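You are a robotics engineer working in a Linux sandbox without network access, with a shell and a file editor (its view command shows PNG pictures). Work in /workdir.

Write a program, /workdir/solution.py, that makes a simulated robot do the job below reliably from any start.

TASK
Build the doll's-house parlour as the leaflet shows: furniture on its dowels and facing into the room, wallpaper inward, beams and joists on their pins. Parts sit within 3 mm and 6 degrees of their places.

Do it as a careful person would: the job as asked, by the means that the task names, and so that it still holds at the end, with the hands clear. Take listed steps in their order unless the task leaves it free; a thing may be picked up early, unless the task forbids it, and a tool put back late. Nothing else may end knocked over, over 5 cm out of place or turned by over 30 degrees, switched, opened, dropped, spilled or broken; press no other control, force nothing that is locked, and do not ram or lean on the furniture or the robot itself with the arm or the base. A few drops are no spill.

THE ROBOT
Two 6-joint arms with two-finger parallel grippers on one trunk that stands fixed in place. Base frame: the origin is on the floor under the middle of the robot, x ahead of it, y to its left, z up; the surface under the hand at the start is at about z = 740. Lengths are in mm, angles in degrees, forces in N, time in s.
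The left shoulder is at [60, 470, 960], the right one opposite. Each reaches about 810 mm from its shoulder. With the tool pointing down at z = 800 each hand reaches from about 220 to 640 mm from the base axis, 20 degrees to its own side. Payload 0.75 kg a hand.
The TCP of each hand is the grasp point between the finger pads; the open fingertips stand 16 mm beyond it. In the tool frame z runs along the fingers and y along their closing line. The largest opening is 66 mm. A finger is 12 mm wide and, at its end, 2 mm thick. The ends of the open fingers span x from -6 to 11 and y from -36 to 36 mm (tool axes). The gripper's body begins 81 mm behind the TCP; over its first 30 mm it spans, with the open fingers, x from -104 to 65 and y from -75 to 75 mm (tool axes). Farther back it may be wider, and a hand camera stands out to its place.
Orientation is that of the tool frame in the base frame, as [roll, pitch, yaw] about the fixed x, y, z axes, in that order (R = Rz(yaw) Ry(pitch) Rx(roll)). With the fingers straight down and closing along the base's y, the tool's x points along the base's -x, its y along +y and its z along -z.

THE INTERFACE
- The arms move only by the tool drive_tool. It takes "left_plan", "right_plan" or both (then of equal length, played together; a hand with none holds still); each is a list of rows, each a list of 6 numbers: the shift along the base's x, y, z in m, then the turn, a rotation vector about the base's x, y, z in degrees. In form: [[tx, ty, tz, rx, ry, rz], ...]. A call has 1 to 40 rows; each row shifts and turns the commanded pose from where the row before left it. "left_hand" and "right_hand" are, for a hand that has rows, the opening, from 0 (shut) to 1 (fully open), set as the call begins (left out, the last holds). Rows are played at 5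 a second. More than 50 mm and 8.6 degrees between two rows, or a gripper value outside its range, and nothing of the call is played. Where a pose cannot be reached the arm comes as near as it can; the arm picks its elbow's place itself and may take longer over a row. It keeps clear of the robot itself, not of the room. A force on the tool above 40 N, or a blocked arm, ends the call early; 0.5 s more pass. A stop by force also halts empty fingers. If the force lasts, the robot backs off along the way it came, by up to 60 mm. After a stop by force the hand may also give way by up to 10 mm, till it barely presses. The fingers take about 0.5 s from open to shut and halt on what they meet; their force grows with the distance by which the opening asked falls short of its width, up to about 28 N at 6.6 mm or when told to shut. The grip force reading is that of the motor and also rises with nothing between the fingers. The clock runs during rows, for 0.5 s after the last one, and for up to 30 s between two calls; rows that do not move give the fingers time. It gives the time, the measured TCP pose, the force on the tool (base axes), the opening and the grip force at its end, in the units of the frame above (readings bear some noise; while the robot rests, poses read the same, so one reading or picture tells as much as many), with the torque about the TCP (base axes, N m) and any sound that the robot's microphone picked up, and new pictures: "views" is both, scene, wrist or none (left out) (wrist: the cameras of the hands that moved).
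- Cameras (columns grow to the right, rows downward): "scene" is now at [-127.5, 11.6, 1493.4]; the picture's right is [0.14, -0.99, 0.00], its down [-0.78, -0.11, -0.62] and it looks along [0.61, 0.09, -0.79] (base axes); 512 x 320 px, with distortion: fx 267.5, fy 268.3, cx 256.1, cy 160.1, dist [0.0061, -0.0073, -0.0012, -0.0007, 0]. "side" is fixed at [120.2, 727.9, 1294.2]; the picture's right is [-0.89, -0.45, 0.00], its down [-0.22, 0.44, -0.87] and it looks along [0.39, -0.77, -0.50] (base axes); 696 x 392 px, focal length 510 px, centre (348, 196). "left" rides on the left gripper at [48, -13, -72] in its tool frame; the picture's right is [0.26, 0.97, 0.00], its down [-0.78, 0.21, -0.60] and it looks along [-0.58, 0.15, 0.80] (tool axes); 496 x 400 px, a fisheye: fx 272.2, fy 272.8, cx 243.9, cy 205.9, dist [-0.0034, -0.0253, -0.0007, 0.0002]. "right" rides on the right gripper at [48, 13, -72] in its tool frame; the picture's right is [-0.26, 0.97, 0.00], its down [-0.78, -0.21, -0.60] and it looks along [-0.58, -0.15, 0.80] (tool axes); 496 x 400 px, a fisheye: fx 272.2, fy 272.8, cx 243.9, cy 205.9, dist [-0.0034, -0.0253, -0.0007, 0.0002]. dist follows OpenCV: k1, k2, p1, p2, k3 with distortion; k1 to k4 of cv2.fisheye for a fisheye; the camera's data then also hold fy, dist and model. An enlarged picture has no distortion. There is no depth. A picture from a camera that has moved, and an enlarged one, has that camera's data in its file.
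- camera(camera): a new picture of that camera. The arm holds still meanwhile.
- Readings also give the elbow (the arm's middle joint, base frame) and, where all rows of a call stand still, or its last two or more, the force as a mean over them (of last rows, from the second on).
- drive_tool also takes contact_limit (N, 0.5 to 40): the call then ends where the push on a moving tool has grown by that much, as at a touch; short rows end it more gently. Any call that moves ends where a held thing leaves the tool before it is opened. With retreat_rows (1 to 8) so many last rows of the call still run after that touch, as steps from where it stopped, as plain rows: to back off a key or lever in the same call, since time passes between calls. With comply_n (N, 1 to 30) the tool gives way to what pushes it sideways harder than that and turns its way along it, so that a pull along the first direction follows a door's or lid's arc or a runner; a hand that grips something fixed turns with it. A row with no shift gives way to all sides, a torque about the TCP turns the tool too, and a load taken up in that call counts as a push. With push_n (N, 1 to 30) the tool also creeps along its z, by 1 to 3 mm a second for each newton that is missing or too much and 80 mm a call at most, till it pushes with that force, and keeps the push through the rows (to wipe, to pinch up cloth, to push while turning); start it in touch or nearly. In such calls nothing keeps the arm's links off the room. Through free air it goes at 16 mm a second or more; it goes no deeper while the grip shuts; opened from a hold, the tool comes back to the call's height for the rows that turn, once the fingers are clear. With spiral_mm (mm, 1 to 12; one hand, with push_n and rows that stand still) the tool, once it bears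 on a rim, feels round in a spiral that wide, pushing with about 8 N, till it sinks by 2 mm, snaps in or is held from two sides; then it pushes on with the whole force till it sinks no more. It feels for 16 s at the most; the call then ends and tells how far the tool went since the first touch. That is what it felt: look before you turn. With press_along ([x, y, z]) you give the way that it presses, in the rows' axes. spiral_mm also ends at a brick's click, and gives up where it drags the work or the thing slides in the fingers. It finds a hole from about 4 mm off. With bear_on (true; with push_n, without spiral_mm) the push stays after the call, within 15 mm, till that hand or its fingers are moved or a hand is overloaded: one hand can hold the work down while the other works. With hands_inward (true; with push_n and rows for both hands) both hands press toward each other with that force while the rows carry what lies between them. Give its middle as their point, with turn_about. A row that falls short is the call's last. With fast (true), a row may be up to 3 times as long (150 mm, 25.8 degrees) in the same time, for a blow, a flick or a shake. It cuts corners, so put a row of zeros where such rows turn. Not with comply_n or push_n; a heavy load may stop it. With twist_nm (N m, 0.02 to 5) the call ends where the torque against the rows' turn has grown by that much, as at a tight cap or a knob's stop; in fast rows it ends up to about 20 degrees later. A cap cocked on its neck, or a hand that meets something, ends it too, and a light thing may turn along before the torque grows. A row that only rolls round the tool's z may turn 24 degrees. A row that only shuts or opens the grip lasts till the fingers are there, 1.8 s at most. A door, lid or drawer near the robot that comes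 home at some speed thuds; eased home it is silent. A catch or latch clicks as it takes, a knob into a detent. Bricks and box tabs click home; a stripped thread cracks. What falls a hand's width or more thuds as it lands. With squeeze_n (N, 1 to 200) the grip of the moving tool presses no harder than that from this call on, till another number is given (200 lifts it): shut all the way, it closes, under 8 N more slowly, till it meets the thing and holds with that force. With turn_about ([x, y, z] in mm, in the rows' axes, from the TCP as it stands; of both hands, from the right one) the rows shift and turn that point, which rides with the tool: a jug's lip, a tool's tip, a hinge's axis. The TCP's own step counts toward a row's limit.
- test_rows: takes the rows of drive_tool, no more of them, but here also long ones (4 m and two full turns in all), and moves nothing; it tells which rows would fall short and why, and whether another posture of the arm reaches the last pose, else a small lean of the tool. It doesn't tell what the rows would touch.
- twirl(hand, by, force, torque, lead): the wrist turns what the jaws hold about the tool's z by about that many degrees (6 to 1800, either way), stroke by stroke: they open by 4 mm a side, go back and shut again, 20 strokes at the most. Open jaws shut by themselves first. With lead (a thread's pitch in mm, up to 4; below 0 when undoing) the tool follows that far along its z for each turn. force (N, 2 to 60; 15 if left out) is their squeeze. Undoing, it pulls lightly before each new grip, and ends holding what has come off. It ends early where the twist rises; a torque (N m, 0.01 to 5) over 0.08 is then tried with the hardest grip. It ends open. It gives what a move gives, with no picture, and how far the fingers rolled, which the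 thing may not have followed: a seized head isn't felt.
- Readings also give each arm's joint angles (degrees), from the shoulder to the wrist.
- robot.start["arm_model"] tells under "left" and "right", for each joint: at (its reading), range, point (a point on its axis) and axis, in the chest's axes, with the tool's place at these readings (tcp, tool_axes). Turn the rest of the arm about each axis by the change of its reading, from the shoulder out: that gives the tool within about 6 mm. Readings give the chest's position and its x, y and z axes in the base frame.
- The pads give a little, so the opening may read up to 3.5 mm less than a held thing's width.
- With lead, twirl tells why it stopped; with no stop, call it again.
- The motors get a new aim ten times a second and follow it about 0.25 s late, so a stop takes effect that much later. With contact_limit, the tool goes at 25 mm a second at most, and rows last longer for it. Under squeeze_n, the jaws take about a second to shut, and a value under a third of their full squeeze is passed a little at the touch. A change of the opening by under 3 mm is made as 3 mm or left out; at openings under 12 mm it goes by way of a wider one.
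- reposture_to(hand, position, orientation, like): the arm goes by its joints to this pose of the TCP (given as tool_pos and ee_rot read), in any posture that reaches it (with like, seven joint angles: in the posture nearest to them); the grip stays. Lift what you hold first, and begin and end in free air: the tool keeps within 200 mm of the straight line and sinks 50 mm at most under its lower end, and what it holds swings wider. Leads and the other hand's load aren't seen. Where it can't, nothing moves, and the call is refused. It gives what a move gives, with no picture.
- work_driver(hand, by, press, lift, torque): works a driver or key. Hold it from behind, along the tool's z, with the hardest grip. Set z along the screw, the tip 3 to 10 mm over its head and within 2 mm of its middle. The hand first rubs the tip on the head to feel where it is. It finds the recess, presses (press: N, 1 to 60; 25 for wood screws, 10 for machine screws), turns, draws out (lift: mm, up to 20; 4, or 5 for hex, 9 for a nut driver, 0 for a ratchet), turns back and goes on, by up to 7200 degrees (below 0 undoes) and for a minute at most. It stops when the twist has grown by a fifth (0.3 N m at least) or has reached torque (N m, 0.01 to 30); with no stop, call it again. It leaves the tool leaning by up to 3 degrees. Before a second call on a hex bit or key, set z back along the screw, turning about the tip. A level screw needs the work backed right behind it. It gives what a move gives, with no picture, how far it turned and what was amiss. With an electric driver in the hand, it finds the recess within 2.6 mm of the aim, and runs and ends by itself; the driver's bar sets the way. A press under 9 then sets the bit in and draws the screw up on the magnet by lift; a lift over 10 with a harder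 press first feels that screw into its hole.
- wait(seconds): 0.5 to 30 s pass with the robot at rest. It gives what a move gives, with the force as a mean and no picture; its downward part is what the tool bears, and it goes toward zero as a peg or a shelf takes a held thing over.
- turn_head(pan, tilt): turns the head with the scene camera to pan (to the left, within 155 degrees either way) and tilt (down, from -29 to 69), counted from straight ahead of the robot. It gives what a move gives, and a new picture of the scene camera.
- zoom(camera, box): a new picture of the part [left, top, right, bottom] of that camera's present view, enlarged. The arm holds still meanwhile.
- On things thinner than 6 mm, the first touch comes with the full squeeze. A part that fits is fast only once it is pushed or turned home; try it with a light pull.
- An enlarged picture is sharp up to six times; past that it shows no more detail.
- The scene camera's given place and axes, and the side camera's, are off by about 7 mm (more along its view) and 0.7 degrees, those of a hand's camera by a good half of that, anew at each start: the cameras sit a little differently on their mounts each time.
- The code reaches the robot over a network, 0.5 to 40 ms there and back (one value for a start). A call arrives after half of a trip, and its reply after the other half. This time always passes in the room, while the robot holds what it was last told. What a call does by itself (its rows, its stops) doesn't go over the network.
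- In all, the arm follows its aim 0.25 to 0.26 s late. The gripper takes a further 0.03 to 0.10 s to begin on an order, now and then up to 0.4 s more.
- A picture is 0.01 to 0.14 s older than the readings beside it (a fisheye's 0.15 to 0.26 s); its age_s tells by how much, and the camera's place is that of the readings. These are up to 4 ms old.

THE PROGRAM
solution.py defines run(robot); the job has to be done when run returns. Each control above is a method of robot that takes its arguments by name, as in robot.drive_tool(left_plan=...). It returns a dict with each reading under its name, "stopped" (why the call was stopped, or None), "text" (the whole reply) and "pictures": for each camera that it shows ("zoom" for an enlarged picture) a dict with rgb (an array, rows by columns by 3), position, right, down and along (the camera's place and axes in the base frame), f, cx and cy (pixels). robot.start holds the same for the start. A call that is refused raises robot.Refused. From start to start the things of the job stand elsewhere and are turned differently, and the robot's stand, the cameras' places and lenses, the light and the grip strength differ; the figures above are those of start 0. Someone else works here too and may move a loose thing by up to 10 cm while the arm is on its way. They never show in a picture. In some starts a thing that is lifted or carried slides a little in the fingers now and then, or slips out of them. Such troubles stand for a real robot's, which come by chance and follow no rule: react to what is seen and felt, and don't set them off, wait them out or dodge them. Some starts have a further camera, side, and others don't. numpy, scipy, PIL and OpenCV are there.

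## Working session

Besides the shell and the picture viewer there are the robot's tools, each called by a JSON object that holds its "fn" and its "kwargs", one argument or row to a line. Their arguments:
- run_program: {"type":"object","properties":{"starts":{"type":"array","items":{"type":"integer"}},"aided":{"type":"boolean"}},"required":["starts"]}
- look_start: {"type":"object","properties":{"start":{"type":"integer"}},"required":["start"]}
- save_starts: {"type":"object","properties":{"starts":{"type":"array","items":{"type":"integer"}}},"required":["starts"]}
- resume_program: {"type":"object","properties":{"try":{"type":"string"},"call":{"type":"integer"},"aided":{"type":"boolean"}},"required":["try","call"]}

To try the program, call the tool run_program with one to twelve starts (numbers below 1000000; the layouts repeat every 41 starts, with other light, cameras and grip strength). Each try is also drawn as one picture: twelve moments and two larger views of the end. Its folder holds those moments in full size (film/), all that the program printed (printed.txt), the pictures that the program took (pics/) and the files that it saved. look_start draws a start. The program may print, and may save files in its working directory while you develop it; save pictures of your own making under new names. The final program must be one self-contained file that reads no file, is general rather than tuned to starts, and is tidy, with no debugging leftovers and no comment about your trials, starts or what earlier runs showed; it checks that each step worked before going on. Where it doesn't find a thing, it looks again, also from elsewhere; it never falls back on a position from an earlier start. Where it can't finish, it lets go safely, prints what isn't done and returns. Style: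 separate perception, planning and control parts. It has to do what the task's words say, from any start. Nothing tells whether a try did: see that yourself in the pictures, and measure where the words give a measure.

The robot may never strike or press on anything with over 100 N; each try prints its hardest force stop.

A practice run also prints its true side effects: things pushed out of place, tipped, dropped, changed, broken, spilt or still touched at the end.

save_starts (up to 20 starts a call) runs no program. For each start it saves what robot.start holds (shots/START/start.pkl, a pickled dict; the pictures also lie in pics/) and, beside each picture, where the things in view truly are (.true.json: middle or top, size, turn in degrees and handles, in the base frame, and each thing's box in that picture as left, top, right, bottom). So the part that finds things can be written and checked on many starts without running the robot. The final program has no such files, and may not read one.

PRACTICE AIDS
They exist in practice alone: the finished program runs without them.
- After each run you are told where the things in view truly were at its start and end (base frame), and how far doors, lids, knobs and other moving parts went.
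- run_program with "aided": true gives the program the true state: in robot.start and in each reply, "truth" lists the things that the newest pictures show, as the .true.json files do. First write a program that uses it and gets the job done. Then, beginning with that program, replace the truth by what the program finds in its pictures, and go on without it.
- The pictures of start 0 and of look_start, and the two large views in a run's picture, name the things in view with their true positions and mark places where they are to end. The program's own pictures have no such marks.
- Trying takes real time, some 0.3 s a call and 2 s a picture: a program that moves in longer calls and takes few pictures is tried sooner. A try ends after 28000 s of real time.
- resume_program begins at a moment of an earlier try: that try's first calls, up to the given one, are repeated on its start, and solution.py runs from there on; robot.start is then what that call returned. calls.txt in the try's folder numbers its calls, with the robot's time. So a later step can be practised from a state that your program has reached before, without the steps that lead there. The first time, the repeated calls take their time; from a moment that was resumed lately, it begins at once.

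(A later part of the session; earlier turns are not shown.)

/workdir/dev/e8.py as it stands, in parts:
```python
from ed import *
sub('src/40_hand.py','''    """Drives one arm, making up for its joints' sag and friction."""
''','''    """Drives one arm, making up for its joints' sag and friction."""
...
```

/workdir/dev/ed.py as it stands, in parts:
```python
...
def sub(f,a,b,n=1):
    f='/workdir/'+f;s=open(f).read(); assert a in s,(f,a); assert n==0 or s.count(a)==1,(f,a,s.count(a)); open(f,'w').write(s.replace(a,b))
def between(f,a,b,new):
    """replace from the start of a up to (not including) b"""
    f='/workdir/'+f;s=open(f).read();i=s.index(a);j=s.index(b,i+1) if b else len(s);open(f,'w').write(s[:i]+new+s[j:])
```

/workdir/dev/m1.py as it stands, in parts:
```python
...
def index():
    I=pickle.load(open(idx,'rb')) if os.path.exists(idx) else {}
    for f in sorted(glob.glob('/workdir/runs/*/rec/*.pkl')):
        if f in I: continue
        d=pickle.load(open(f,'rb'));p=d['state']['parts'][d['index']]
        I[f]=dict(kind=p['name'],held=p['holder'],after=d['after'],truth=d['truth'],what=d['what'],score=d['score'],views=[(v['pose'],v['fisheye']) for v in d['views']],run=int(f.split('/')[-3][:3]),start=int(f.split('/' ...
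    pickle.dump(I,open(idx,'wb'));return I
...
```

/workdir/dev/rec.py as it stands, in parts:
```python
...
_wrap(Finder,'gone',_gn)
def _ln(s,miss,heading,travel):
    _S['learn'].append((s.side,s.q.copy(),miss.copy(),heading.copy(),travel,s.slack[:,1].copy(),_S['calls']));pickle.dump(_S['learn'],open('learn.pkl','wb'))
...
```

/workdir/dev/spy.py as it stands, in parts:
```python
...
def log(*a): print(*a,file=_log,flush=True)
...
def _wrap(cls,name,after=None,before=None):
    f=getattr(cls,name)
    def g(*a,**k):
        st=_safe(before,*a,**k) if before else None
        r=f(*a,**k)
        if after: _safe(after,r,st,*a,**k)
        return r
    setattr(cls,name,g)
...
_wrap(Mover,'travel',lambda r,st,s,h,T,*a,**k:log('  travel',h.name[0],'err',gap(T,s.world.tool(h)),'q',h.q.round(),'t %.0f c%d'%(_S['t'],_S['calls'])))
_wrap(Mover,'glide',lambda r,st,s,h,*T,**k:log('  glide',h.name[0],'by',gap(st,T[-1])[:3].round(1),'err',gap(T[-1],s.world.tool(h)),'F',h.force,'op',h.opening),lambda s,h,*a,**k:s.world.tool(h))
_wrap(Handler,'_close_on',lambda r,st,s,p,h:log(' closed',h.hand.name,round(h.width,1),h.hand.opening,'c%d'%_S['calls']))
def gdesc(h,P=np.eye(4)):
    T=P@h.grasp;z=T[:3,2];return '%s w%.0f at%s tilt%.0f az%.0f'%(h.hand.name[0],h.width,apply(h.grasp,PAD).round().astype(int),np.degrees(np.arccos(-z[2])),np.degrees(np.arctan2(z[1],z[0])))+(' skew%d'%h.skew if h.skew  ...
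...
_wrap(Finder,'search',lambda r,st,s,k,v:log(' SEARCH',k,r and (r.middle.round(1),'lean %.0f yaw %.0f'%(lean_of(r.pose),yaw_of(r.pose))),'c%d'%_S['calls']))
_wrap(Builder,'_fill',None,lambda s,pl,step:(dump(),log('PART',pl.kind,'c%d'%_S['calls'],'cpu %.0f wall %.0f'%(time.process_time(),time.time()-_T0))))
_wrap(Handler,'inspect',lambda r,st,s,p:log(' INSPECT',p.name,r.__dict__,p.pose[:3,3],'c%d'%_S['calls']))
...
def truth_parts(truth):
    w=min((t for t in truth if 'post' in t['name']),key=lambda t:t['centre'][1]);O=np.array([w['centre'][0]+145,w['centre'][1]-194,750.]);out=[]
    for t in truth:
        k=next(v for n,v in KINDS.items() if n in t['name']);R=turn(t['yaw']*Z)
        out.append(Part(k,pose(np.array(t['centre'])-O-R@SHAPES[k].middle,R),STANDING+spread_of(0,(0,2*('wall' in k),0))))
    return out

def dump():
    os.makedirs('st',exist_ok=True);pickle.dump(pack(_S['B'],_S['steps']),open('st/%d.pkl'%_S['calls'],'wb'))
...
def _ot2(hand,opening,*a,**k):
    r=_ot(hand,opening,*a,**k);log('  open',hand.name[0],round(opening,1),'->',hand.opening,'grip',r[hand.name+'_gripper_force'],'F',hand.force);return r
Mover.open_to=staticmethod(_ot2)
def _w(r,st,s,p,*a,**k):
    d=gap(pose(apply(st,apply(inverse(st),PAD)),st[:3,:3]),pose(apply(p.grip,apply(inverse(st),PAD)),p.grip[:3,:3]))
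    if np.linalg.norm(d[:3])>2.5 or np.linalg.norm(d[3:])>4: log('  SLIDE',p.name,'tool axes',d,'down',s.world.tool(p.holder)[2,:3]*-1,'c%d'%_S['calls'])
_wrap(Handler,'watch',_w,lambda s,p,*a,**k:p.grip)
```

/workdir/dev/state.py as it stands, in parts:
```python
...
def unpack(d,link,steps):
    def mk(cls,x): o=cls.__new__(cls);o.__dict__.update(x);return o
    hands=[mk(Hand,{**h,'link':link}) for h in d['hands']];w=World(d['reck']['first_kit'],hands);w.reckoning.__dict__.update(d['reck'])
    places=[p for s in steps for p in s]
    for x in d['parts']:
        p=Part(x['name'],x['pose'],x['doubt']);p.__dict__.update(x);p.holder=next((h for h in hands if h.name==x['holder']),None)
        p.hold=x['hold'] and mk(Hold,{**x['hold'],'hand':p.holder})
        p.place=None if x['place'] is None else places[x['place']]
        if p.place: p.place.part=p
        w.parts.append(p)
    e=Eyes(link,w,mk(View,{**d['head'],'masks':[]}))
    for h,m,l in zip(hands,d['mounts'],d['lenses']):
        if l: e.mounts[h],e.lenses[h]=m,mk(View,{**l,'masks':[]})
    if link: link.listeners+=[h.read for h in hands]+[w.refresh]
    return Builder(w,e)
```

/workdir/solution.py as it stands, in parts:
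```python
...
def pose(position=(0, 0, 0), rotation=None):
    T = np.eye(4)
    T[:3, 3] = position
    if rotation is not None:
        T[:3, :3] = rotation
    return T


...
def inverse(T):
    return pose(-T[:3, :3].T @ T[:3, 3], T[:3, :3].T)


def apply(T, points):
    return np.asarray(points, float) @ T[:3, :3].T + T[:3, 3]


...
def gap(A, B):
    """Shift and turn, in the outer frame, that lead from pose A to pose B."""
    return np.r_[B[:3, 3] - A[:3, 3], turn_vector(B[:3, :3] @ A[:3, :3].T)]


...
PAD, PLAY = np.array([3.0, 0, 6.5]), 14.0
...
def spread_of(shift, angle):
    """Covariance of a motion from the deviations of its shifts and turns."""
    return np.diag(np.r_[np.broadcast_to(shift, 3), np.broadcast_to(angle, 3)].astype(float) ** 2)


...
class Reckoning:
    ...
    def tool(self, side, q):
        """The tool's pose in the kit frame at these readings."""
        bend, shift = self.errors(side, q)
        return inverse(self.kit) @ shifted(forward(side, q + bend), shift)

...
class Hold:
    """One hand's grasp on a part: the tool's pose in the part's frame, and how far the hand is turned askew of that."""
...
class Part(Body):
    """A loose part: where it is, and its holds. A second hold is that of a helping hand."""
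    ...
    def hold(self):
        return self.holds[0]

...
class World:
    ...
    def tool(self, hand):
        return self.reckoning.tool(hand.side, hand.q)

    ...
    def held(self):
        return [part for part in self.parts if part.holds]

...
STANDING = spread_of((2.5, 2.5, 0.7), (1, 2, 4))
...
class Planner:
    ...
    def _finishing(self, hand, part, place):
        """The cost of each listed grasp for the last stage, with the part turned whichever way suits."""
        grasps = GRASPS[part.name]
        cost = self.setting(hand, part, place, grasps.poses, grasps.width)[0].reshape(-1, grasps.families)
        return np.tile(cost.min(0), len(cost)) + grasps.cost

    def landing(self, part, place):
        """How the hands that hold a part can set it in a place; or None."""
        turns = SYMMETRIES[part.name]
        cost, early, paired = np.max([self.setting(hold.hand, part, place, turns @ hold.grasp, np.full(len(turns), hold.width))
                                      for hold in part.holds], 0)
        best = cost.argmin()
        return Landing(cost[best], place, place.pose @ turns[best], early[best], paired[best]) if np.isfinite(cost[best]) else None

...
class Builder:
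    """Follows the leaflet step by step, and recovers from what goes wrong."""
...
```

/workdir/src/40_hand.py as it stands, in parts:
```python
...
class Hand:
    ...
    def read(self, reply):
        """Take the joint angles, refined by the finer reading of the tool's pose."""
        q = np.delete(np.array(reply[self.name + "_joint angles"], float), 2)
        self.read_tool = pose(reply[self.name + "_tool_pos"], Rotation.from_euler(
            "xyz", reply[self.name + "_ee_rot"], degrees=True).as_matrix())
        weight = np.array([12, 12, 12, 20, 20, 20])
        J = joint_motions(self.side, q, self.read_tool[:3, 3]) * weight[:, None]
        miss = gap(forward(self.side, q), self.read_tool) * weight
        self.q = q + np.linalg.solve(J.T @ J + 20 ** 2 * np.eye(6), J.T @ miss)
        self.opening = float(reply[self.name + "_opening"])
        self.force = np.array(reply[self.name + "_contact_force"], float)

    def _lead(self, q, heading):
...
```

```bash
cd /workdir; cat src/44_job.py src/46_build.py
```

```text
# ======================================================================================
# Control: handling one part
# ======================================================================================

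class Handler:
    """Picks a part up, passes it from hand to hand and sets it, checking each stage by sight."""

    # How a part may have slid in the fingers, as (angle, drop): the likely ways, and the others.
    SLIDES = ([(0, 0), (-13, 2), (13, 2), (0, 7), (-13, 7), (13, 7)],
              [(0, 16), (0, 26), *itertools.product((-28, 28, -44, 44, -62, 62), (0, 12))])
    # Where, from its place, a wall is taken by both hands.
    STAGING = np.array([-90, 0, 140])

    def __init__(self, world, planner, eyes, finder, mover):
        self.world, self.planner, self.eyes, self.finder, self.mover = world, planner, eyes, finder, mover

    def _lose(self, part):
        self.world.forget(part)
        return Trouble(f"the {part.name} is not where it was")

    def _head_view(self, part):
        return self.eyes.from_head(apply(part.pose, part.shape.points))

    def _in_fingers(self, part, at, slide):
        """Covariance of a held part's pose, given how far it may have slid along the pads."""
        tool, twist = self.world.squared(part.hold), 1.3 + 0.15 * abs(part.hold.skew)
        axes = np.kron(np.eye(2), tool[:3, :3])
        local = spread_of((slide, 0.65, slide), (twist, 1.5 * slide, twist))
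        return repivot(axes @ local @ axes.T, apply(tool, PAD), apply(at, part.shape.middle))

    def watch(self, part, reply=None, helped=False, extra=()):
        """Measure how a part lies in the fingers, maybe with the help of the other hand's camera. Returns the views."""
        hand = part.holder
        if not all(hold.gripping for hold in part.holds):
            raise Trouble(f"the {part.name} has slipped from the fingers")
        views = [self.eyes.from_hand(hand, reply), self._head_view(part), *extra]
        if helped or len(part.holds) > 1:
            views.append(self.eyes.from_hand(self.world.other(hand), reply if len(part.holds) > 1 else None))
        tool, thought = self.world.squared(part.hold), part.pose
        closing, pads = tool[:3, 1], apply(tool, PAD)
        for slides in self.SLIDES:
            rivals = [motion(np.r_[drop * (closing[2] * closing - Z), angle * closing], pads) @ thought for angle, drop in slides]
            sighting = self.finder.locate(part, views, self._in_fingers(part, part.pose, 0.9),
                                          [(at, self._in_fingers(part, at, 3.5)) for at in rivals], slides is self.SLIDES[-1])
            if sighting.clear:
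                break
        if sighting.absent:
            raise Trouble(f"the {part.name} does not show in the {hand.name} hand")
        return views

    def _check_approach(self, part, view):
        """Make sure that a part and its neighbours are still where they were, before the fingers go among them."""
        near = [p for p in self.world.loose() if np.linalg.norm(p.middle - part.middle) < 130 + p.shape.radius]
        gone = self.finder.gone(near, [view, self.eyes.from_head(np.vstack([apply(p.pose, p.shape.points) for p in near]))])
        for moved_part in gone:
            self.world.forget(moved_part)
        if gone:
            raise Trouble(f"the {gone[0].name} has been moved")

    def _close_on(self, part, hold):
        """Bring the open fingers round a part, by sight, and shut them."""
        hand, mover, grasp, planned = hold.hand, self.mover, hold.grasp @ skewing(hold.skew), part.pose
        reply = mover.travel(hand, part.pose @ grasp @ pose(-STAND_OFF * Z), hold.opening, look=True,
                             check=None if part.holder else lambda view: self._check_approach(part, view))
        views = [self.eyes.from_hand(hand, reply)]
        if part.holder:
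            doubt = spread_of(2.5, 2.5)
            self.watch(part, extra=views)
        else:
            doubt = STANDING
            if self.finder.locate(part, views + [self._head_view(part)], doubt, flips=True).absent:
                raise self._lose(part)
        if np.linalg.norm(gap(planned @ grasp, part.pose @ grasp) * (1, 1, 1, 0.7, 0.7, 0.7)) > 11:
            raise Trouble(f"the {part.name} lies otherwise than was thought")
        for back, share in ((14, 0.3), (0, 0.15), (0, 0.15), (0, 0.15)):
            goal = part.pose @ grasp @ pose(-back * Z)
            if (np.abs((inverse(goal) @ self.world.tool(hand))[:3, 3]) < (1.8, 1.3, 1.8)).all():
                break
            self.finder.locate(part, [self.eyes.from_hand(hand, mover.glide(hand, goal, look=True))], doubt * share)
        reached = inverse(part.pose) @ self.world.tool(hand) @ skewing(-hold.skew)
        off = apply(inverse(hold.grasp) @ reached, PAD)[1]
        if abs(off) < 5 and weakness_of(part.name, (reached @ pose(-off * Y))[None], hold.width)[0] < hold.weakness + 3:
            mover.open_to(hand, 0)
            mover.open_to(hand, 0)
            if max(hold.width - 5, 0.8) < hand.opening < hold.width + 4.5 + 0.3 * abs(hold.skew):
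                return
        self.planner.failures[hand].append(part.pose @ hold.grasp)
        mover.open_to(hand, hold.opening)
        mover.glide(hand, self.world.tool(hand) @ pose(-STAND_OFF * Z))
        raise Trouble(f"the fingers missed the {part.name}")

    def _take(self, part, hold):
        """Shut the fingers on a part, and reckon that the pads square and centre it."""
        self._close_on(part, hold)
        grip = inverse(self.world.tool(hold.hand)) @ part.pose
        square = motion(np.r_[0, 0, 0, np.degrees(np.cross(grip[:3, :3] @ hold.grasp[:3, 1], Y))], PAD) @ grip
        grip = shifted(square, -apply(square, apply(hold.grasp, PAD))[1] * Y)
        part.holds = [Hold(hold.hand, inverse(grip), hold.width, hold.weakness)]
        self.world.refresh()

    def pick(self, part, hold):
        """Take a part and lift it clear. A wall that is taken askew is led about its far edge as it comes square."""
        rise = max(self.planner.way_out(part), LIFT) + 0.5 * abs(hold.skew)
        self._take(part, hold)
        tool = self.world.tool(hold.hand)
        drift = 105 * (tool @ skewing(-hold.skew) - tool)[:3, 2]
        way = [shifted(tool, share * drift + up * Z) for share, up in ((0.4, 0), (0.65, 8), (1, rise - 14), (1, rise))]
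        self.watch(part, self.mover.glide(hold.hand, *way[:-1], way[-1] @ pose(-4 * Z), step=4, free=False, look=True))

    def _step_back(self, hold):
        """Open the fingers of a hand that is no longer needed on a part, and draw them back."""
        self.mover.open_to(hold.hand, hold.opening - 4)
        self.mover.glide(hold.hand, self.world.tool(hold.hand) @ pose(-45 * Z), step=7)

    def pass_over(self, part, hold, meeting):
        giver = part.hold
        self.mover.travel(giver.hand, meeting @ giver.grasp)
        self._take(part, hold)
        self._step_back(giver)
        self.watch(part, helped=True)

    def join(self, part, place):
        """Let the free hand take hold of a part too, short of its place."""
        self.mover.travel(part.holder, shifted(place.pose, self.STAGING) @ part.hold.grasp)
        helper = self.planner.helping(part, place)
        self._close_on(part, helper)
        part.holds.append(helper)
        self.world.attach(part)
        self.watch(part)

    def lift_out(self, part):
        """Raise a held part clear of whatever it is in."""
        start, rise = part.pose, self.planner.way_out(part)
        for left in np.arange(0, rise, 20)[::-1]:
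            self.mover.carry(part, shifted(start, (rise - left) * Z), guided=max(left - 20, 0), free=False)

    def back_off(self, part):
        """Bring a held part into free air, and leave it to one hand."""
        self.lift_out(part)
        if len(part.holds) > 1:
            self.mover.carry(part, shifted(part.pose, 20 * Z))
            self.mover.carry(part, shifted(part.pose, self.STAGING[0] * X))
            self._step_back(part.holds.pop())
        part.hold.skew = 0

    def _hover(self, part, place):
        """Bring a held part over its place, and see how it lies in the fingers. Returns its Landing and the views."""
        for _ in range(3):
            landing = self.planner.landing(part, place)
            if landing is None or landing.paired and len(part.holds) == 1:
                break
            hover = landing.at(place.entry + HOVER + 8)
            views = self.watch(part, self.mover.carry(part, hover, look=True) if len(part.holds) > 1 else
                               self.mover.travel(part.holder, hover @ part.hold.grasp, look=True))
            if difference(part.name, part.pose, hover) < 5:
                return landing, views
        raise Trouble(f"the {part.name} has shifted in the fingers")

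    def _let_go(self, part, rest):
        """Open the fingers and draw them back. Returns what the hands then see."""
        self.mover.release(part.holds)
        tools = {hold.hand: self.world.tool(hold.hand) for hold in part.holds}
        part.holds, part.pose = [], rest
        return [self.eyes.from_hand(hand, self.mover.glide(
            hand, shifted(tool, Z) @ pose(-14 * Z), shifted(tool, 4 * Z) @ pose(-36 * Z), look=True)) for hand, tool in tools.items()]

    def put_down(self, part, place):
        landing, _ = self._hover(part, place)
        self.mover.carry(part, landing.seat, step=4, press=3)
        if self.finder.locate(part, self._let_go(part, landing.seat) + [self._head_view(part)], STANDING).absent:
            raise self._lose(part)

    def lay_aside(self, part):
        """Stand a held wall in its rack again; or else lower a held part, turned as it is, onto a free spot of the mat."""
        for place in self.planner.rack_places(part)[:1]:
            with contextlib.suppress(Trouble):
                self.fit(part, place)
            self.world.unseat(part)
        rest = self.planner.free_spot(part) if part.holder else None
        if rest is not None:
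            self.mover.travel(part.holder, shifted(rest, 15 * Z) @ part.hold.grasp)
            self.mover.carry(part, rest, step=4, press=2)
            self._let_go(part, rest)

    def _post_watcher(self, part, place, landing, views):
        """Send the free hand to where its camera best shows a held part's foot over its place."""
        watcher = self.world.other(part.holder)
        tools = [landing.at(height) @ part.hold.grasp @ pose(-back * Z)
                 for height, back in ((landing.early, 0), (landing.early, 30), (place.entry, 0))]
        vantages = self.planner.vantages(watcher, apply(landing.at(place.entry + 12), (0, 0, part.shape.low[2])), tools)
        if vantages:
            self.mover.travel(watcher, self.eyes.best_vantage(watcher, vantages, part, views), FULL_OPENING)

    def _engage(self, part, landing):
        """Centre a part just over what takes it, and feel it in. Returns whether it has sunk."""
        mover, entry = self.mover, landing.entry

        def sunk():
            return landing.height_of(part) < entry - min(entry / 2, 4)

        self.watch(part, mover.carry(part, landing.at(entry + HOVER), look=True), helped=True)
        for _ in range(3):
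            hover = landing.at(entry + HOVER - 1)
            if np.linalg.norm(gap(hover, part.pose)[:2]) < 0.8:
                break
            mover.carry(part, hover)
        mover.carry(part, landing.at(entry - 2), step=3, press=5.5)
        for radii in ((0.8, 3), (3, 5.5)):
            if not sunk():
                mover.circle(part, landing.at(entry - 2), radii)
        return sunk()

    def _lower(self, part, landing):
        """Lower an engaged part by stages, and wriggle it where it sticks. Returns whether it is seen to be down."""
        mover, stalls = self.mover, 0
        feet = [(part.shape.low[0], 0, 0), (part.shape.high[0], 0, 0)]
        while stalls < 3:
            aim = max(landing.height_of(part) - 14, landing.early)
            limit, guided = aim + (5 if aim else 2), landing.entry - 4 - aim
            mover.carry(part, landing.at(aim), guided, free=False, press=0 if aim else 3 + 3 * stalls)
            if aim == landing.early or landing.height_of(part) > limit:
                self.watch(part, helped=True)
            if landing.height_of(part) > limit:
                stalls += 1
                mover.circle(part, landing.at(landing.height_of(part) - 1), (0.8, 3))
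            elif aim == landing.early:
                goal = landing.at(landing.height_of(part))
                for _ in range(2):
                    if np.linalg.norm(gap(goal, part.pose)[:2]) > 1.5:
                        mover.carry(part, goal, guided, free=False)
                return np.linalg.norm(apply(goal, feet) - apply(part.pose, feet), axis=1).max() < 5.5
        return False

    def fit(self, part, place):
        landing, views = self._hover(part, place)
        free = [hand for hand in self.world.hands if not self.world.load(hand)]
        if free:
            self._post_watcher(part, place, landing, views)
            self.watch(part, helped=True)
        for _ in range(4):
            if self._engage(part, landing) and self._lower(part, landing):
                break
            self.lift_out(part)
        else:
            self.planner.failures[part.holder].append(landing.seat @ part.hold.grasp)
            raise Trouble(f"the {part.name} does not go in")
        views = self._let_go(part, landing.seat) + [self.eyes.from_hand(hand) for hand in free] + [self._head_view(part)]
        hung = [(shifted(landing.seat, rise * Z), SEATED) for rise in np.arange(6, landing.early + 7, 6)]
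        if self.finder.locate(part, views, SEATED, hung, flips=True).absent:
            raise self._lose(part)
        if not place.takes(part):
            raise Trouble(f"the {part.name} does not sit right")

    def inspect(self, part):
        """Measure a part that lies free, with the head and each free hand from its best vantage. Returns a Sighting."""
        world, views = self.world, [self._head_view(part)]
        for hand in world.hands:
            vantages = [] if world.load(hand) else self.planner.vantages(hand, part.middle, [world.tool(world.other(hand))])
            if vantages:
                with contextlib.suppress(Trouble):
                    vantage = self.eyes.best_vantage(hand, vantages, part, views)
                    views.append(self.eyes.from_hand(hand, self.mover.travel(hand, vantage, FULL_OPENING, look=True)))
                    self.mover.rest(hand)
        return self.finder.locate(part, views, SEATED, [(part.pose, 3 * SEATED + STANDING)])

    def bring(self, part, place, plan):
        for _ in range(9):
            if not part.holder:
                self.pick(part, plan.holds[0])
            elif len(plan.holds) > 1:
                self.pass_over(part, plan.holds[1], plan.meetings[0])
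            elif plan.place is not place:
                self.put_down(part, plan.place)
            else:
                if self.planner.landing(part, place).paired:
                    self.join(part, place)
                return self.fit(part, place)
            plan = self.planner.plan(part, place)
            if plan is None:
                break
        raise Trouble(f"no way to bring the {part.name} to its place")


# ======================================================================================
# Control: the job as a whole
# ======================================================================================

def looking(side, x, y, z, heading, tilt):
    """A tool pose in the kit frame, given as for the left hand, that points down and somewhat inward."""
    return pose((x, y * side, z), turn(-heading * side * Z) @ turn(-tilt * Y) @ np.diag([-1.0, 1, -1]))


class Builder:
    """Follows the leaflet step by step, and recovers from what goes wrong."""

    ATTEMPTS = 8
    LOOKOUTS = [(-75, 75, 230, 30, 25), (-130, 250, 230, 0, 15), (-130, 450, 200, 0, 15), (-30, 300, 250, 0, 35),
                (-170, 60, 200, 60, 5), (20, 150, 260, 60, 35)]

    def __init__(self, world, eyes):
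        self.world, self.eyes = world, eyes
        self.planner, self.finder = Planner(world), Finder(world, eyes)
        self.mover = Mover(world, self.planner, eyes)
        self.handler = Handler(world, self.planner, eyes, self.finder, self.mover)

    def _look_from(self, hand, lookout, opening=FULL_OPENING):
        """Take a hand to a lookout, or as near to it from its own side as it can go."""
        for retreat in (0, 50, 100, 150):
            tool = shifted(looking(hand.side, *lookout), retreat * np.array([-0.2, hand.side, 0]))
            if self.planner.comfortable(hand, tool):
                with contextlib.suppress(Trouble):
                    return self.mover.travel(hand, tool, opening, look=True)
        raise Trouble(f"the {hand.name} hand cannot reach its lookout")

    def _warm_up(self, hand):
        """Let a hand see its own fingers and the floor from two sides, to learn its errors."""
        replies = [self._look_from(hand, (-75, 75, 200, 30, 25))]
        replies += [self.mover.open_to(hand, opening, look=True) for opening in (40, 18)]
        self.eyes.calibrate(hand, replies)
        self.eyes.from_hand(hand, replies[-1])
        with contextlib.suppress(Trouble):
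            self.eyes.from_hand(hand, self._look_from(hand, (-100, 130, 210, 70, 35), 50))
        self.mover.rest(hand)

    def prepare(self):
        self.finder.check_slots()
        self.finder.find_missing(self.finder.overview())
        for hand in self.world.hands:
            self._warm_up(hand)
        if self.finder.missing():
            self._seek_by_hand()

    def _seek_by_hand(self):
        for hand in self.world.hands:
            for lookout in self.LOOKOUTS:
                if self.finder.missing() and not self.world.load(hand):
                    with contextlib.suppress(Trouble):
                        self.finder.find_missing([self.eyes.from_hand(hand, self._look_from(hand, lookout))])
            self._make_way()

    def _make_way(self):
        for hand in self.world.hands:
            if not self.world.load(hand):
                self.mover.rest(hand)

    def _seek(self):
        """Look for the parts that are missing: with the head, the arms out of its way, and then with the hands."""
        self._make_way()
        self.finder.check_slots()
        self.finder.find_missing(self.finder.overview())
        if self.finder.missing():
            self._seek_by_hand()

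    def _seem_gone(self, parts):
        bands = [[part for part in parts if np.clip(round(part.middle[1] / 280), -1, 1) == band] for band in (-1, 0, 1)]
        return [part for group in bands if group for part in
                self.finder.gone(group, [self.eyes.from_head(np.vstack([apply(p.pose, p.shape.points) for p in group]))])]

    def _take_stock(self):
        """Forget the parts that the head sees gone, also with the arms out of its way. Those that were set get a closer look."""
        gone = self._seem_gone([part for part in self.world.parts if not part.holder])
        if gone:
            self._make_way()
        for part in self._seem_gone(gone):
            if not part.place or self.handler.inspect(part).absent:
                self.world.forget(part)
            elif not part.place.suits(part.pose, 1.3):
                self.world.unseat(part)
        return bool(gone)

    def _is_filled(self, place):
        """Whether a closer look shows that some part lies in a place after all."""
        for part in self.world.loose():
            if part.name == place.kind and place.suits(part.pose, 3):
                if self.handler.inspect(part).absent:
                    self.world.forget(part)
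                elif place.takes(part):
                    return True
        return False

    def _recover(self):
        """After a trouble: see what the hands still hold, free them, and find what has gone astray."""
        for part in self.world.held():
            part.holds = [hold for hold in part.holds if hold.gripping]
            if part.holds:
                self.handler.back_off(part)
            else:
                self.world.forget(part)
        for hand in self.world.hands:
            if not self.world.load(hand) and not self.mover.resting(hand):
                self.mover.open_to(hand, min(hand.opening + 10, FULL_OPENING))
                self.mover.rest(hand)
        self._take_stock()
        if self.finder.missing():
            self._seek()

    def _choose(self, place, step):
        """The best (part, plan) for a place, with an eye to a twin place that is still to be filled."""
        parts = ([part for part in self.world.parts if part.holder and part.name == place.kind]
                 or [part for part in self.world.loose() if part.name == place.kind])
        twins = [other for other in step if other is not place and other.kind == place.kind and not other.part]
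        options = []
        for part in parts:
            plan = self.planner.plan(part, place)
            if plan:
                onward = self.planner.plan(parts[part is parts[0]], twins[0]) if len(parts) == 2 == len(twins) + 1 else plan
                options.append((plan.cost + (onward.cost if onward else 40), part, plan))
        if not options:
            raise Trouble(f"no way to bring a {place.kind} to its place" if parts else f"no {place.kind} was found")
        return min(options, key=lambda option: option[0])[1:]

    def _fill(self, place, step, afresh):
        """One try at a place. A part in the hand is laid aside if it is the wrong one, or to begin afresh."""
        for part in self.world.held():
            if afresh or part.name != place.kind:
                self.handler.lay_aside(part)
                self._recover()
        if not self._is_filled(place):
            part, plan = self._choose(place, step)
            self.handler.bring(part, place, plan)

    def build(self, steps):
        """Fill the first open place, again and again, until a last look shows none."""
        tries, troubled = {place: 0 for step in steps for place in step}, False
        while True:
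            try:
                if troubled or all(place.part for place in tries):
                    self._recover()
                elif self._take_stock() and self.finder.missing():
                    self._seek()
            except MISHAPS as mishap:
                print(f"While looking round: {mishap}")
            place, step = next(((place, step) for step in steps for place in step if not place.part), (None, None))
            if place is None or tries[place] >= self.ATTEMPTS:
                return
            tries[place], troubled = tries[place] + 1, False
            try:
                self._fill(place, step, tries[place] % 4 == 0)
            except MISHAPS as mishap:
                troubled = True
                print(f"At the {place.kind}: {mishap}")

    def withdraw(self):
        """Set down whatever is still held, and take the hands clear."""
        for part in self.world.held():
            with contextlib.suppress(*MISHAPS):
                self.handler.lay_aside(part)
        for hand in self.world.hands:
            with contextlib.suppress(*MISHAPS):
                self.mover.rest(hand)


def set_up(robot):
    """Move the arms out of the head's view, and find the kit."""
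    link = Link(robot)
    hands = [Hand(link, name) for name in SIDES]
    link.listeners += [hand.read for hand in hands]
    for hand in hands:
        hand.swing_to(backward(hand.side, rest_pose(hand.side)))
    for pan, tilt in ((0, 46), (0, 54), (-20, 46), (20, 46), (0, 36)):
        view = View(link.call("turn_head", pan=pan, tilt=tilt)["pictures"]["scene"])
        kit = find_kit(view)
        if kit is not None:
            world = World(kit, hands)
            link.listeners.append(world.refresh)
            return Builder(world, Eyes(link, world, view))
    raise Trouble("the kit was not found")


def run(robot):
    steps, builder = leaflet_steps(), None
    try:
        builder = set_up(robot)
        builder.prepare()
        builder.build(steps)
    except MISHAPS as mishap:
        print(f"Stopped: {mishap}")
    if builder:
        builder.withdraw()
    undone = [place.kind for step in steps for place in step if not place.part]
    print("Not in place: " + ", ".join(undone) if undone else "The parlour is built.")
```

```bash
cd /workdir; cat dev/lib.py dev/p1.py dev/ed.py dev/lg.sh dev/res.sh dev/x7.py dev/rl.py dev/s8.py; ls runs | tail -30; du -sh runs; df -h /workdir | tail -1
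```

```text
import sys,glob,pickle,time,os,json
sys.path.insert(0,'/workdir/dev')
for _f in sorted(glob.glob('/workdir/src/*.py')): exec(compile(open(_f).read(),_f,'exec'))
exec(os.environ.get('SET',''))
from mont import mont
from truth import things
np.set_printoptions(precision=2,suppress=True,linewidth=170)
def origin(s):
    w=[t for t in things(s) if 'post' in t['name']]
    return pose((w[0]['centre'][0]+145,w[0]['centre'][1]-194,750))
def start(s): return pickle.load(open(f'/workdir/shots/{s}/start.pkl','rb'))
def draw(view,outs,scale=2):
    im=cv2.resize(view.rgb[...,::-1].clip(0,255).astype(np.uint8),None,fx=scale,fy=scale,interpolation=cv2.INTER_CUBIC)
    for o in outs:
        if not len(o): continue
        o.search(4);pl,su=o.match(np.zeros(len(o)),0.8)
        for q,s in zip(o.pixels,su):
            cv2.circle(im,tuple(np.rint(((q+.5)*scale-.5)*4).astype(int)),3,(0,255,0) if s>0.08 else (0,0,255),-1,cv2.LINE_AA,2)
    return im
gam=lambda im:(255*(im/255.)**0.6).astype(np.uint8)
KINDS={'fireplace':'fireplace','dresser':'dresser','clock':'clock','armchair':'armchair','table':'table','post':'post','long wall':'long wall','door':'door wall','window':'window wall','beam':'beam','joist':'joist'}
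def pointing(az,tilt,roll=0): return turn(az*Z)@turn(-tilt*Y)@np.diag([-1.,1,-1])@turn(roll*Z)
class FakeHand:
    def __init__(s,n):
        s.name,s.side,s.opening=n,SIDES[n],66;s.q=backward(s.side,pose((330,480*s.side,1040),pointing(0,0)))
def fake_world(s):
    K=origin(s);w=World(K,[FakeHand(n) for n in SIDES])
    for t in things(s):
        k=next(v for n,v in KINDS.items() if n in t['name']);R=turn(t['yaw']*Z)
        w.parts.append(Part(k,pose(np.array(t['centre'])-K[:3,3]-R@SHAPES[k].middle,R),spread_of(2,2)))
    return w
def gdesc(h,P=np.eye(4)):
    T=P@h.grasp;z=T[:3,2];return '%s w%.0f at%s tilt%.0f az%.0f'%(h.hand.name[0],h.width,apply(h.grasp,PAD).round().astype(int),np.degrees(np.arccos(-z[2])),np.degrees(np.arctan2(z[1],z[0])))
exec(open('/workdir/dev/state.py').read())
def load(run,call=None):
    run=glob.glob('/workdir/runs/%03d_*'%run)[0];call=call or max(int(f[:-4]) for f in os.listdir(run+'/st'));steps=leaflet_steps()
    return unpack(pickle.load(open('%s/st/%d.pkl'%(run,call),'rb')),None,steps),steps
from lib import *
def world_of(s):
    w=fake_world(s);f='/workdir/dev/worlds/%d.pkl'%s
    if os.path.exists(f): w.parts=[Part(k,T,STANDING) for k,T in pickle.load(open(f,'rb'))]
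    return w
def hd(h,P): return gdesc(h,P)+(' skew%d'%h.skew if h.skew else '')
if __name__=='__main__':
  only=[a for a in sys.argv[1:] if not a.isdigit()]
  for s in [int(a) for a in sys.argv[1:] if a.isdigit()]:
    w=world_of(s);pl=Planner(w);print('start',s,origin(s)[:2,3],flush=True)
    for step in leaflet_steps():
        for place in step:
            t=time.time();cands=[p for p in w.parts if p.name==place.kind and not p.place][:2];p=cands[0]
            for leg in range(3):
                if only and not any(o in place.kind for o in only): break
                opts=[(pl.plan(p,place),p) for p in cands];ok=[o for o in opts if o[0]]
                if not ok:
                    print(' ',place.kind,'FAIL',[np.isfinite(pl.picking(h,p,True)[0]).sum() for h in w.hands],[np.isfinite(pl._finishing(h,p,place,True)).sum() for h in w.hands],flush=True);break
                P,p=min(ok,key=lambda o:o[0].cost);ch=P.holds;at=p.pose;cands=[p]
                p.holder=ch[-1].hand;p.grip=inverse(ch[-1].grasp);p.hold=ch[-1];L=pl.landing(p,P.place);p.holder=None
                if P.cost>7 or only or leg: print(' %-11s %.1f'%(place.kind,P.cost),hd(ch[0],at),'|',len(ch),'|',gdesc(ch[-1],L.seat),'e%d s%d l%d'%(L.early,L.skew,L.lean),'' if P.place is place else 'PARK %s lean %d'%(L.seat[:2,3].round(),lean_of(L.seat)),'%.0fs'%(time.time()-t),flush=True)
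                if P.place is place: break
                p.pose=L.seat
            p.pose=place.pose;p.place=place;place.part=p
import re
def sub(f,a,b,n=1):
    f='/workdir/'+f;s=open(f).read(); assert a in s,(f,a); assert n==0 or s.count(a)==1,(f,a,s.count(a)); open(f,'w').write(s.replace(a,b))
def between(f,a,b,new):
    """replace from the start of a up to (not including) b"""
    f='/workdir/'+f;s=open(f).read();i=s.index(a);j=s.index(b,i+1) if b else len(s);open(f,'w').write(s[:i]+new+s[j:])
#!/bin/sh
# lg.sh RUN START
cd /workdir; cat runs/$1_start$2/log.txt | cut -c1-190 | grep -v "^  File\|^    ~\|^    r=f" | sed 's/np.float64//g; s/  */ /g; s/\[ /[/g; s/ \]/]/g'
#!/bin/sh
# res.sh RUN START CALL
cd /workdir; echo "$1_start$2 $3" > dev/resume.txt; ./build.sh dev/spy.py dev/state.py dev/x6.py

def run(robot):
    steps=_S['steps']=leaflet_steps();B=_S['B']=resumed(Link(robot),steps);w=B.world;h=w.hands[0];m=B.mover
    p=[p for p in w.loose() if p.name=='door wall'][0]
    for inset,sq in ((9,200),(14,8)):
        c=min([np.array([s*59.25,0,0]) for s in(-1,1)],key=lambda c:-apply(p.pose,c)[1]);b=unit(np.array([-np.sign(c[0]),0,1.]))
        n=Y*np.sign(-p.pose[2,1]);best=None
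        for s in(1,-1):
            R=np.c_[s*b,np.cross(n,s*b),n];G=pose(c+inset*b+n*1.8-R@np.array([4.,0,16]),R)
            sp=B.planner.space(h);st=strain(1,sp.joints(p.pose@G),sp.bend);log('strain',s,st)
            if best is None or st<best[0]: best=st,G
        G=best[1]
        v=B.eyes.from_hand(h,m.travel(h,p.pose@G@pose(-35*Z),2*inset+26,look=True));B.finder.locate(p,[v,B.handler._head_view(p)],STANDING)
        for back in(12,3):
            v=B.eyes.from_hand(h,m.glide(h,p.pose@G@pose(-back*Z),look=True));B.finder.locate(p,[v],STANDING*.2)
        m.glide(h,p.pose@G,press=2)
        m.open_to(h,0,squeeze_n=sq);r=m.open_to(h,0,look=True);log(tdesc(p))
        for k in range(3):
            try: r=m.glide(h,shifted(w.tool(h),(10,20,40)[k]*Z),step=3,free=False,look=True)
            except Trouble as t: log(t);break
            log(tdesc(p));B.handler._head_view(p)
        else:
            if h.opening>3: print('held',h.opening);return
        m.open_to(h,50,squeeze_n=200);m.rest(h);w.forget(p);p=B.finder.search('door wall',B.finder.overview())
from lib import *
def rec(run,start,n):
    d=pickle.load(open('/workdir/runs/%03d_start%d/rec/%03d.pkl'%(run,start,n),'rb'));steps=leaflet_steps()
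    B=unpack(d['state'],None,steps);views=[]
    for v in d['views']:
        o=View.__new__(View);o.__dict__.update(v);o.rgb=np.float32(v['rgb'])
        o.masks=[Body('m',{'f':FINGER_MASKS,'p':PALM_MASKS,'l':LINK_MASKS}[a][k],T) for (a,k),T in v['masks']];views.append(o)
        if 'tint' not in v: o.tint=np.array([-.15,.12,.07]);o.balance(FIXTURES+B.world.parts+o.masks)
    return d,B,B.world.parts[d['index']],views
def tile(B,part,v,size=330,truth=None,g=0.55,marks=True):
    px=v.project(apply(part.pose,part.shape.points));px=np.clip(px,0,v.size);c=(px.min(0)+px.max(0))/2;h=max(np.ptp(px,axis=0).max()/2*1.25+10,40);k=size/(2*h)
    M=np.array([[k,0,size/2-k*c[0]],[0,k,size/2-k*c[1]]])
    im=cv2.warpAffine((255*(v.rgb[...,::-1].clip(0,255)/255)**g).astype(np.uint8),M,(size,size),flags=cv2.INTER_CUBIC)
    o=B.eyes._outline(v,part)
    if len(o) and marks:
        o.search(4);pl,su=o.match(np.zeros(len(o)),0.8)
        for q,s in zip(o.pixels,su): cv2.circle(im,tuple(np.rint((M@np.r_[q,1])*4).astype(int)),3,(0,255,0) if s>0.08 else (0,0,255),-1,cv2.LINE_AA,2)
    return im
if __name__=='__main__':
    run,start=int(sys.argv[1]),int(sys.argv[2]);ims=[];labs=[]
    for n in map(int,sys.argv[3:]):
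        d,B,p,views=rec(run,start,n);p.pose=d['after']
        for k in range(3):
            ims.append(tile(B,p,views[k]) if k<len(views) else np.zeros((330,330,3),np.uint8));labs.append('%d %s'%(n,(p.middle-d['truth']['centre']).round() if d['truth'] else '') if k==0 else '')
    mont(ims,'/workdir/v/a.png',6 if len(ims)>6 else 3,1,labs)
from sv import *
for s in map(int,sys.argv[1:]):
    d,w,e,views=offline_eyes(s);T=truth_parts(d['scene']['truth']);F=Finder(w,e);t=time.time()
    F.check_slots();t1=time.time()-t;F.find_missing(F.overview());out=[]
    for p in w.parts:
        tp=min((q for q in T if q.name==p.name),key=lambda q:np.linalg.norm(q.middle-p.middle));er=np.linalg.norm(p.middle-tp.middle)
        if er>1.6 or abs(lean_of(p.pose)-tp.tilt)>2.5: out.append('%s e%.1f l%.0f'%(p.name,er,lean_of(p.pose)-tp.tilt))
    print(s,F.missing(),out,'%.1f %.1f'%(t1,time.time()-t),flush=True)
    pickle.dump([(p.name,p.pose) for p in w.parts],open('/workdir/dev/worlds/%d.pkl'%s,'wb'))
027_start49
027_start52
027_start55
027_start58
027_start66
028_start42
028_start43
028_start44
028_start49
028_start52
028_start53
028_start55
028_start58
028_start61
028_start66
028_start68
028_start69
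029_start42
029_start47
029_start49
029_start53
029_start54
029_start55
029_start57
029_start58
029_start61
029_start66
029_start68
029_start69
030_start61
8.1G	runs
/dev/vda        252G  9.8G   72G  13% /
```

```bash
cd /workdir; python3 - <<'E'
import sys; sys.path.insert(0,'dev')
from ed import *
sub('dev/spy.py',"""_wrap(Mover,'glide',lambda r,st,s,h,*T,**k:log('  glide',h.name[0],'by',gap(st,T[-1])[:3].round(1),'err',gap(T[-1],s.world.tool(h)),'F',h.force,'op',h.opening),lambda s,h,*a,**k:s.world.tool(h))""",
"""_wrap(Mover,'_glide',lambda r,st,s,G,*a,**k:[log('  glide',h.name[0],'by',gap(st[h],T[-1])[:3].round(1),'err',gap(T[-1],s.world.tool(h)).round(1),'F',_F(h),'op',h.opening,*(['skew%d'%x.skew for p in s.world.held() for x in p.holds if x.hand is h and x.skew])) for h,T in G.items()],lambda s,G,*a,**k:{h:s.world.tool(h) for h in G})
def _F(h): return np.round(_S['last'].get(h.name+'_contact_force',0))""")
sub('dev/spy.py',"'e%d s%d l%d'%(L.early,L.skew,L.lean)","'e%d p%d'%(L.early,L.paired)")
sub('dev/spy.py',"lambda s,pl,step:(dump()","lambda s,pl,step,afresh:(dump()")
sub('dev/spy.py',",R),STANDING+spread_of(0,(0,2*('wall' in k),0))))",",R)))")
sub('dev/spy.py',"'F',hand.force)","'F',_F(hand))")
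between('dev/spy.py',"def _w(r,st",None,'''def _w(r,st,s,p,*a,**k):
    g=inverse(p.hold.grasp);d=gap(pose(apply(st,apply(inverse(st),PAD)),st[:3,:3]),pose(apply(g,apply(inverse(st),PAD)),g[:3,:3]))
    if np.linalg.norm(d[:3])>2.5 or np.linalg.norm(d[3:])>4: log('  SLIDE',p.name,'tool axes',d,'down',s.world.tool(p.holder)[2,:3]*-1,'c%d'%_S['calls'])
_wrap(Handler,'watch',_w,lambda s,p,*a,**k:inverse(p.hold.grasp))
_wrap(Handler,'join',lambda r,st,s,p,pl:log(' JOINED',[gdesc(h,pl.pose) for h in p.holds],'c%d'%_S['calls']),lambda *a:dump())
_wrap(Handler,'lay_aside',None,lambda s,p:(dump(),log(' LAY ASIDE',p.name,'c%d'%_S['calls'])))
''')
between('dev/state.py',"      parts=[","      head=","""      parts=[dict(name=p.name,pose=p.pose,holds=[{**h.__dict__,'hand':h.hand.name} for h in p.holds],place=places.index(p.place) if p.place else None) for p in w.parts],
      failures=[B.planner.failures[h] for h in w.hands],
""")
between('dev/state.py',"        p=Part(","        p.place=None","""        p=Part(x['name'],x['pose']);byname={h.name:h for h in hands}
        if 'holds' in x: p.holds=[mk(Hold,{**h,'hand':byname[h['hand']]}) for h in x['holds']]
        elif x['holder']: p.holds=[Hold(byname[x['holder']],inverse(x['grip']),x['hold']['width'],x['hold']['weakness'])]
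""")
sub('dev/state.py',"    return Builder(w,e)","    B=Builder(w,e);B.planner.failures=dict(zip(hands,d.get('failures',[[],[]])))\n    return B")
between('dev/rec.py',"def _ln(",None,"")
sub('dev/lib.py',",R),spread_of(2,2)))",",R)))")
sub('dev/p1.py',"Part(k,T,STANDING)","Part(k,T)")
sub('dev/p1.py',"pl._finishing(h,p,place,True)","pl._finishing(h,p,place)")
sub('dev/p1.py',"p.holder=ch[-1].hand;p.grip=inverse(ch[-1].grasp);p.hold=ch[-1];L=pl.landing(p,P.place);p.holder=None","p.holds=[ch[-1]];L=pl.landing(p,P.place);p.holds=[]")
sub('dev/p1.py',"'e%d s%d l%d'%(L.early,L.skew,L.lean)","'e%d p%d'%(L.early,L.paired)")
sub('src/40_hand.py',"""        self.force = np.array(reply[self.name + "_contact_force"], float)\n""","")
E
./build.sh dev/spy.py dev/state.py dev/rec.py dev/x6.py; python3 -c "import ast;ast.parse(open('solution.py').read())"; ls dev/origin.txt dev/worlds; cd dev; export OMP_NUM_THREADS=1; (timeout 500 python3 p1.py 0 6 7 long > /tmp/a1.txt 2>&1 &  timeout 500 python3 p1.py 9 14 19 13 long > /tmp/a2.txt 2>&1; wait); cat /tmp/a1.txt /tmp/a2.txt
```

```text
dev/worlds:
1.pkl
11.pkl
14.pkl
17.pkl
2.pkl
25.pkl
28.pkl
3.pkl
42.pkl
43.pkl
44.pkl
49.pkl
52.pkl
53.pkl
55.pkl
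58.pkl
61.pkl
66.pkl
68.pkl
69.pkl
7.pkl
8.pkl
start 0 [560.  20.]
 long wall   20.3 l w4 at[-79   0  97] tilt70 az-90 skew-10 | 1 | l w4 at[-79   0  97] tilt70 az-90 e40 p0  7s
start 6 [560. -80.]
 long wall   18.0 l w4 at[-79   0  61] tilt40 az-90 skew-5 | 2 | r w4 at[26  0 99] tilt70 az90 e40 p0  6s
start 7 [610. -30.]
 long wall   31.0 l w4 at[-87   0  90] tilt1 az172 skew25 | 2 | r w4 at[71  0 97] tilt80 az90 e40 p1  3s
start 9 [610.  20.]
 long wall   31.2 l w4 at[-87   0  83] tilt0 az-90 skew20 | 2 | r w4 at[83  0 97] tilt80 az90 e40 p1  4s
start 14 [560.  20.]
 long wall   22.3 l w4 at[-75   0  54] tilt3 az-153 skew-10 | 2 | r w4 at[91  0 99] tilt80 az90 e40 p0  6s
start 19 [610.  20.]
 long wall   31.2 l w4 at[-87   0  83] tilt0 az-90 skew20 | 2 | r w4 at[83  0 97] tilt80 az90 e40 p1  3s
start 13 [510.  20.]
 long wall   8.6 l w4 at[-26   0  99] tilt50 az-90 | 1 | l w4 at[-26   0  99] tilt50 az-90 e14 p0  9sls: cannot access 'dev/origin.txt': No such file or directory
```

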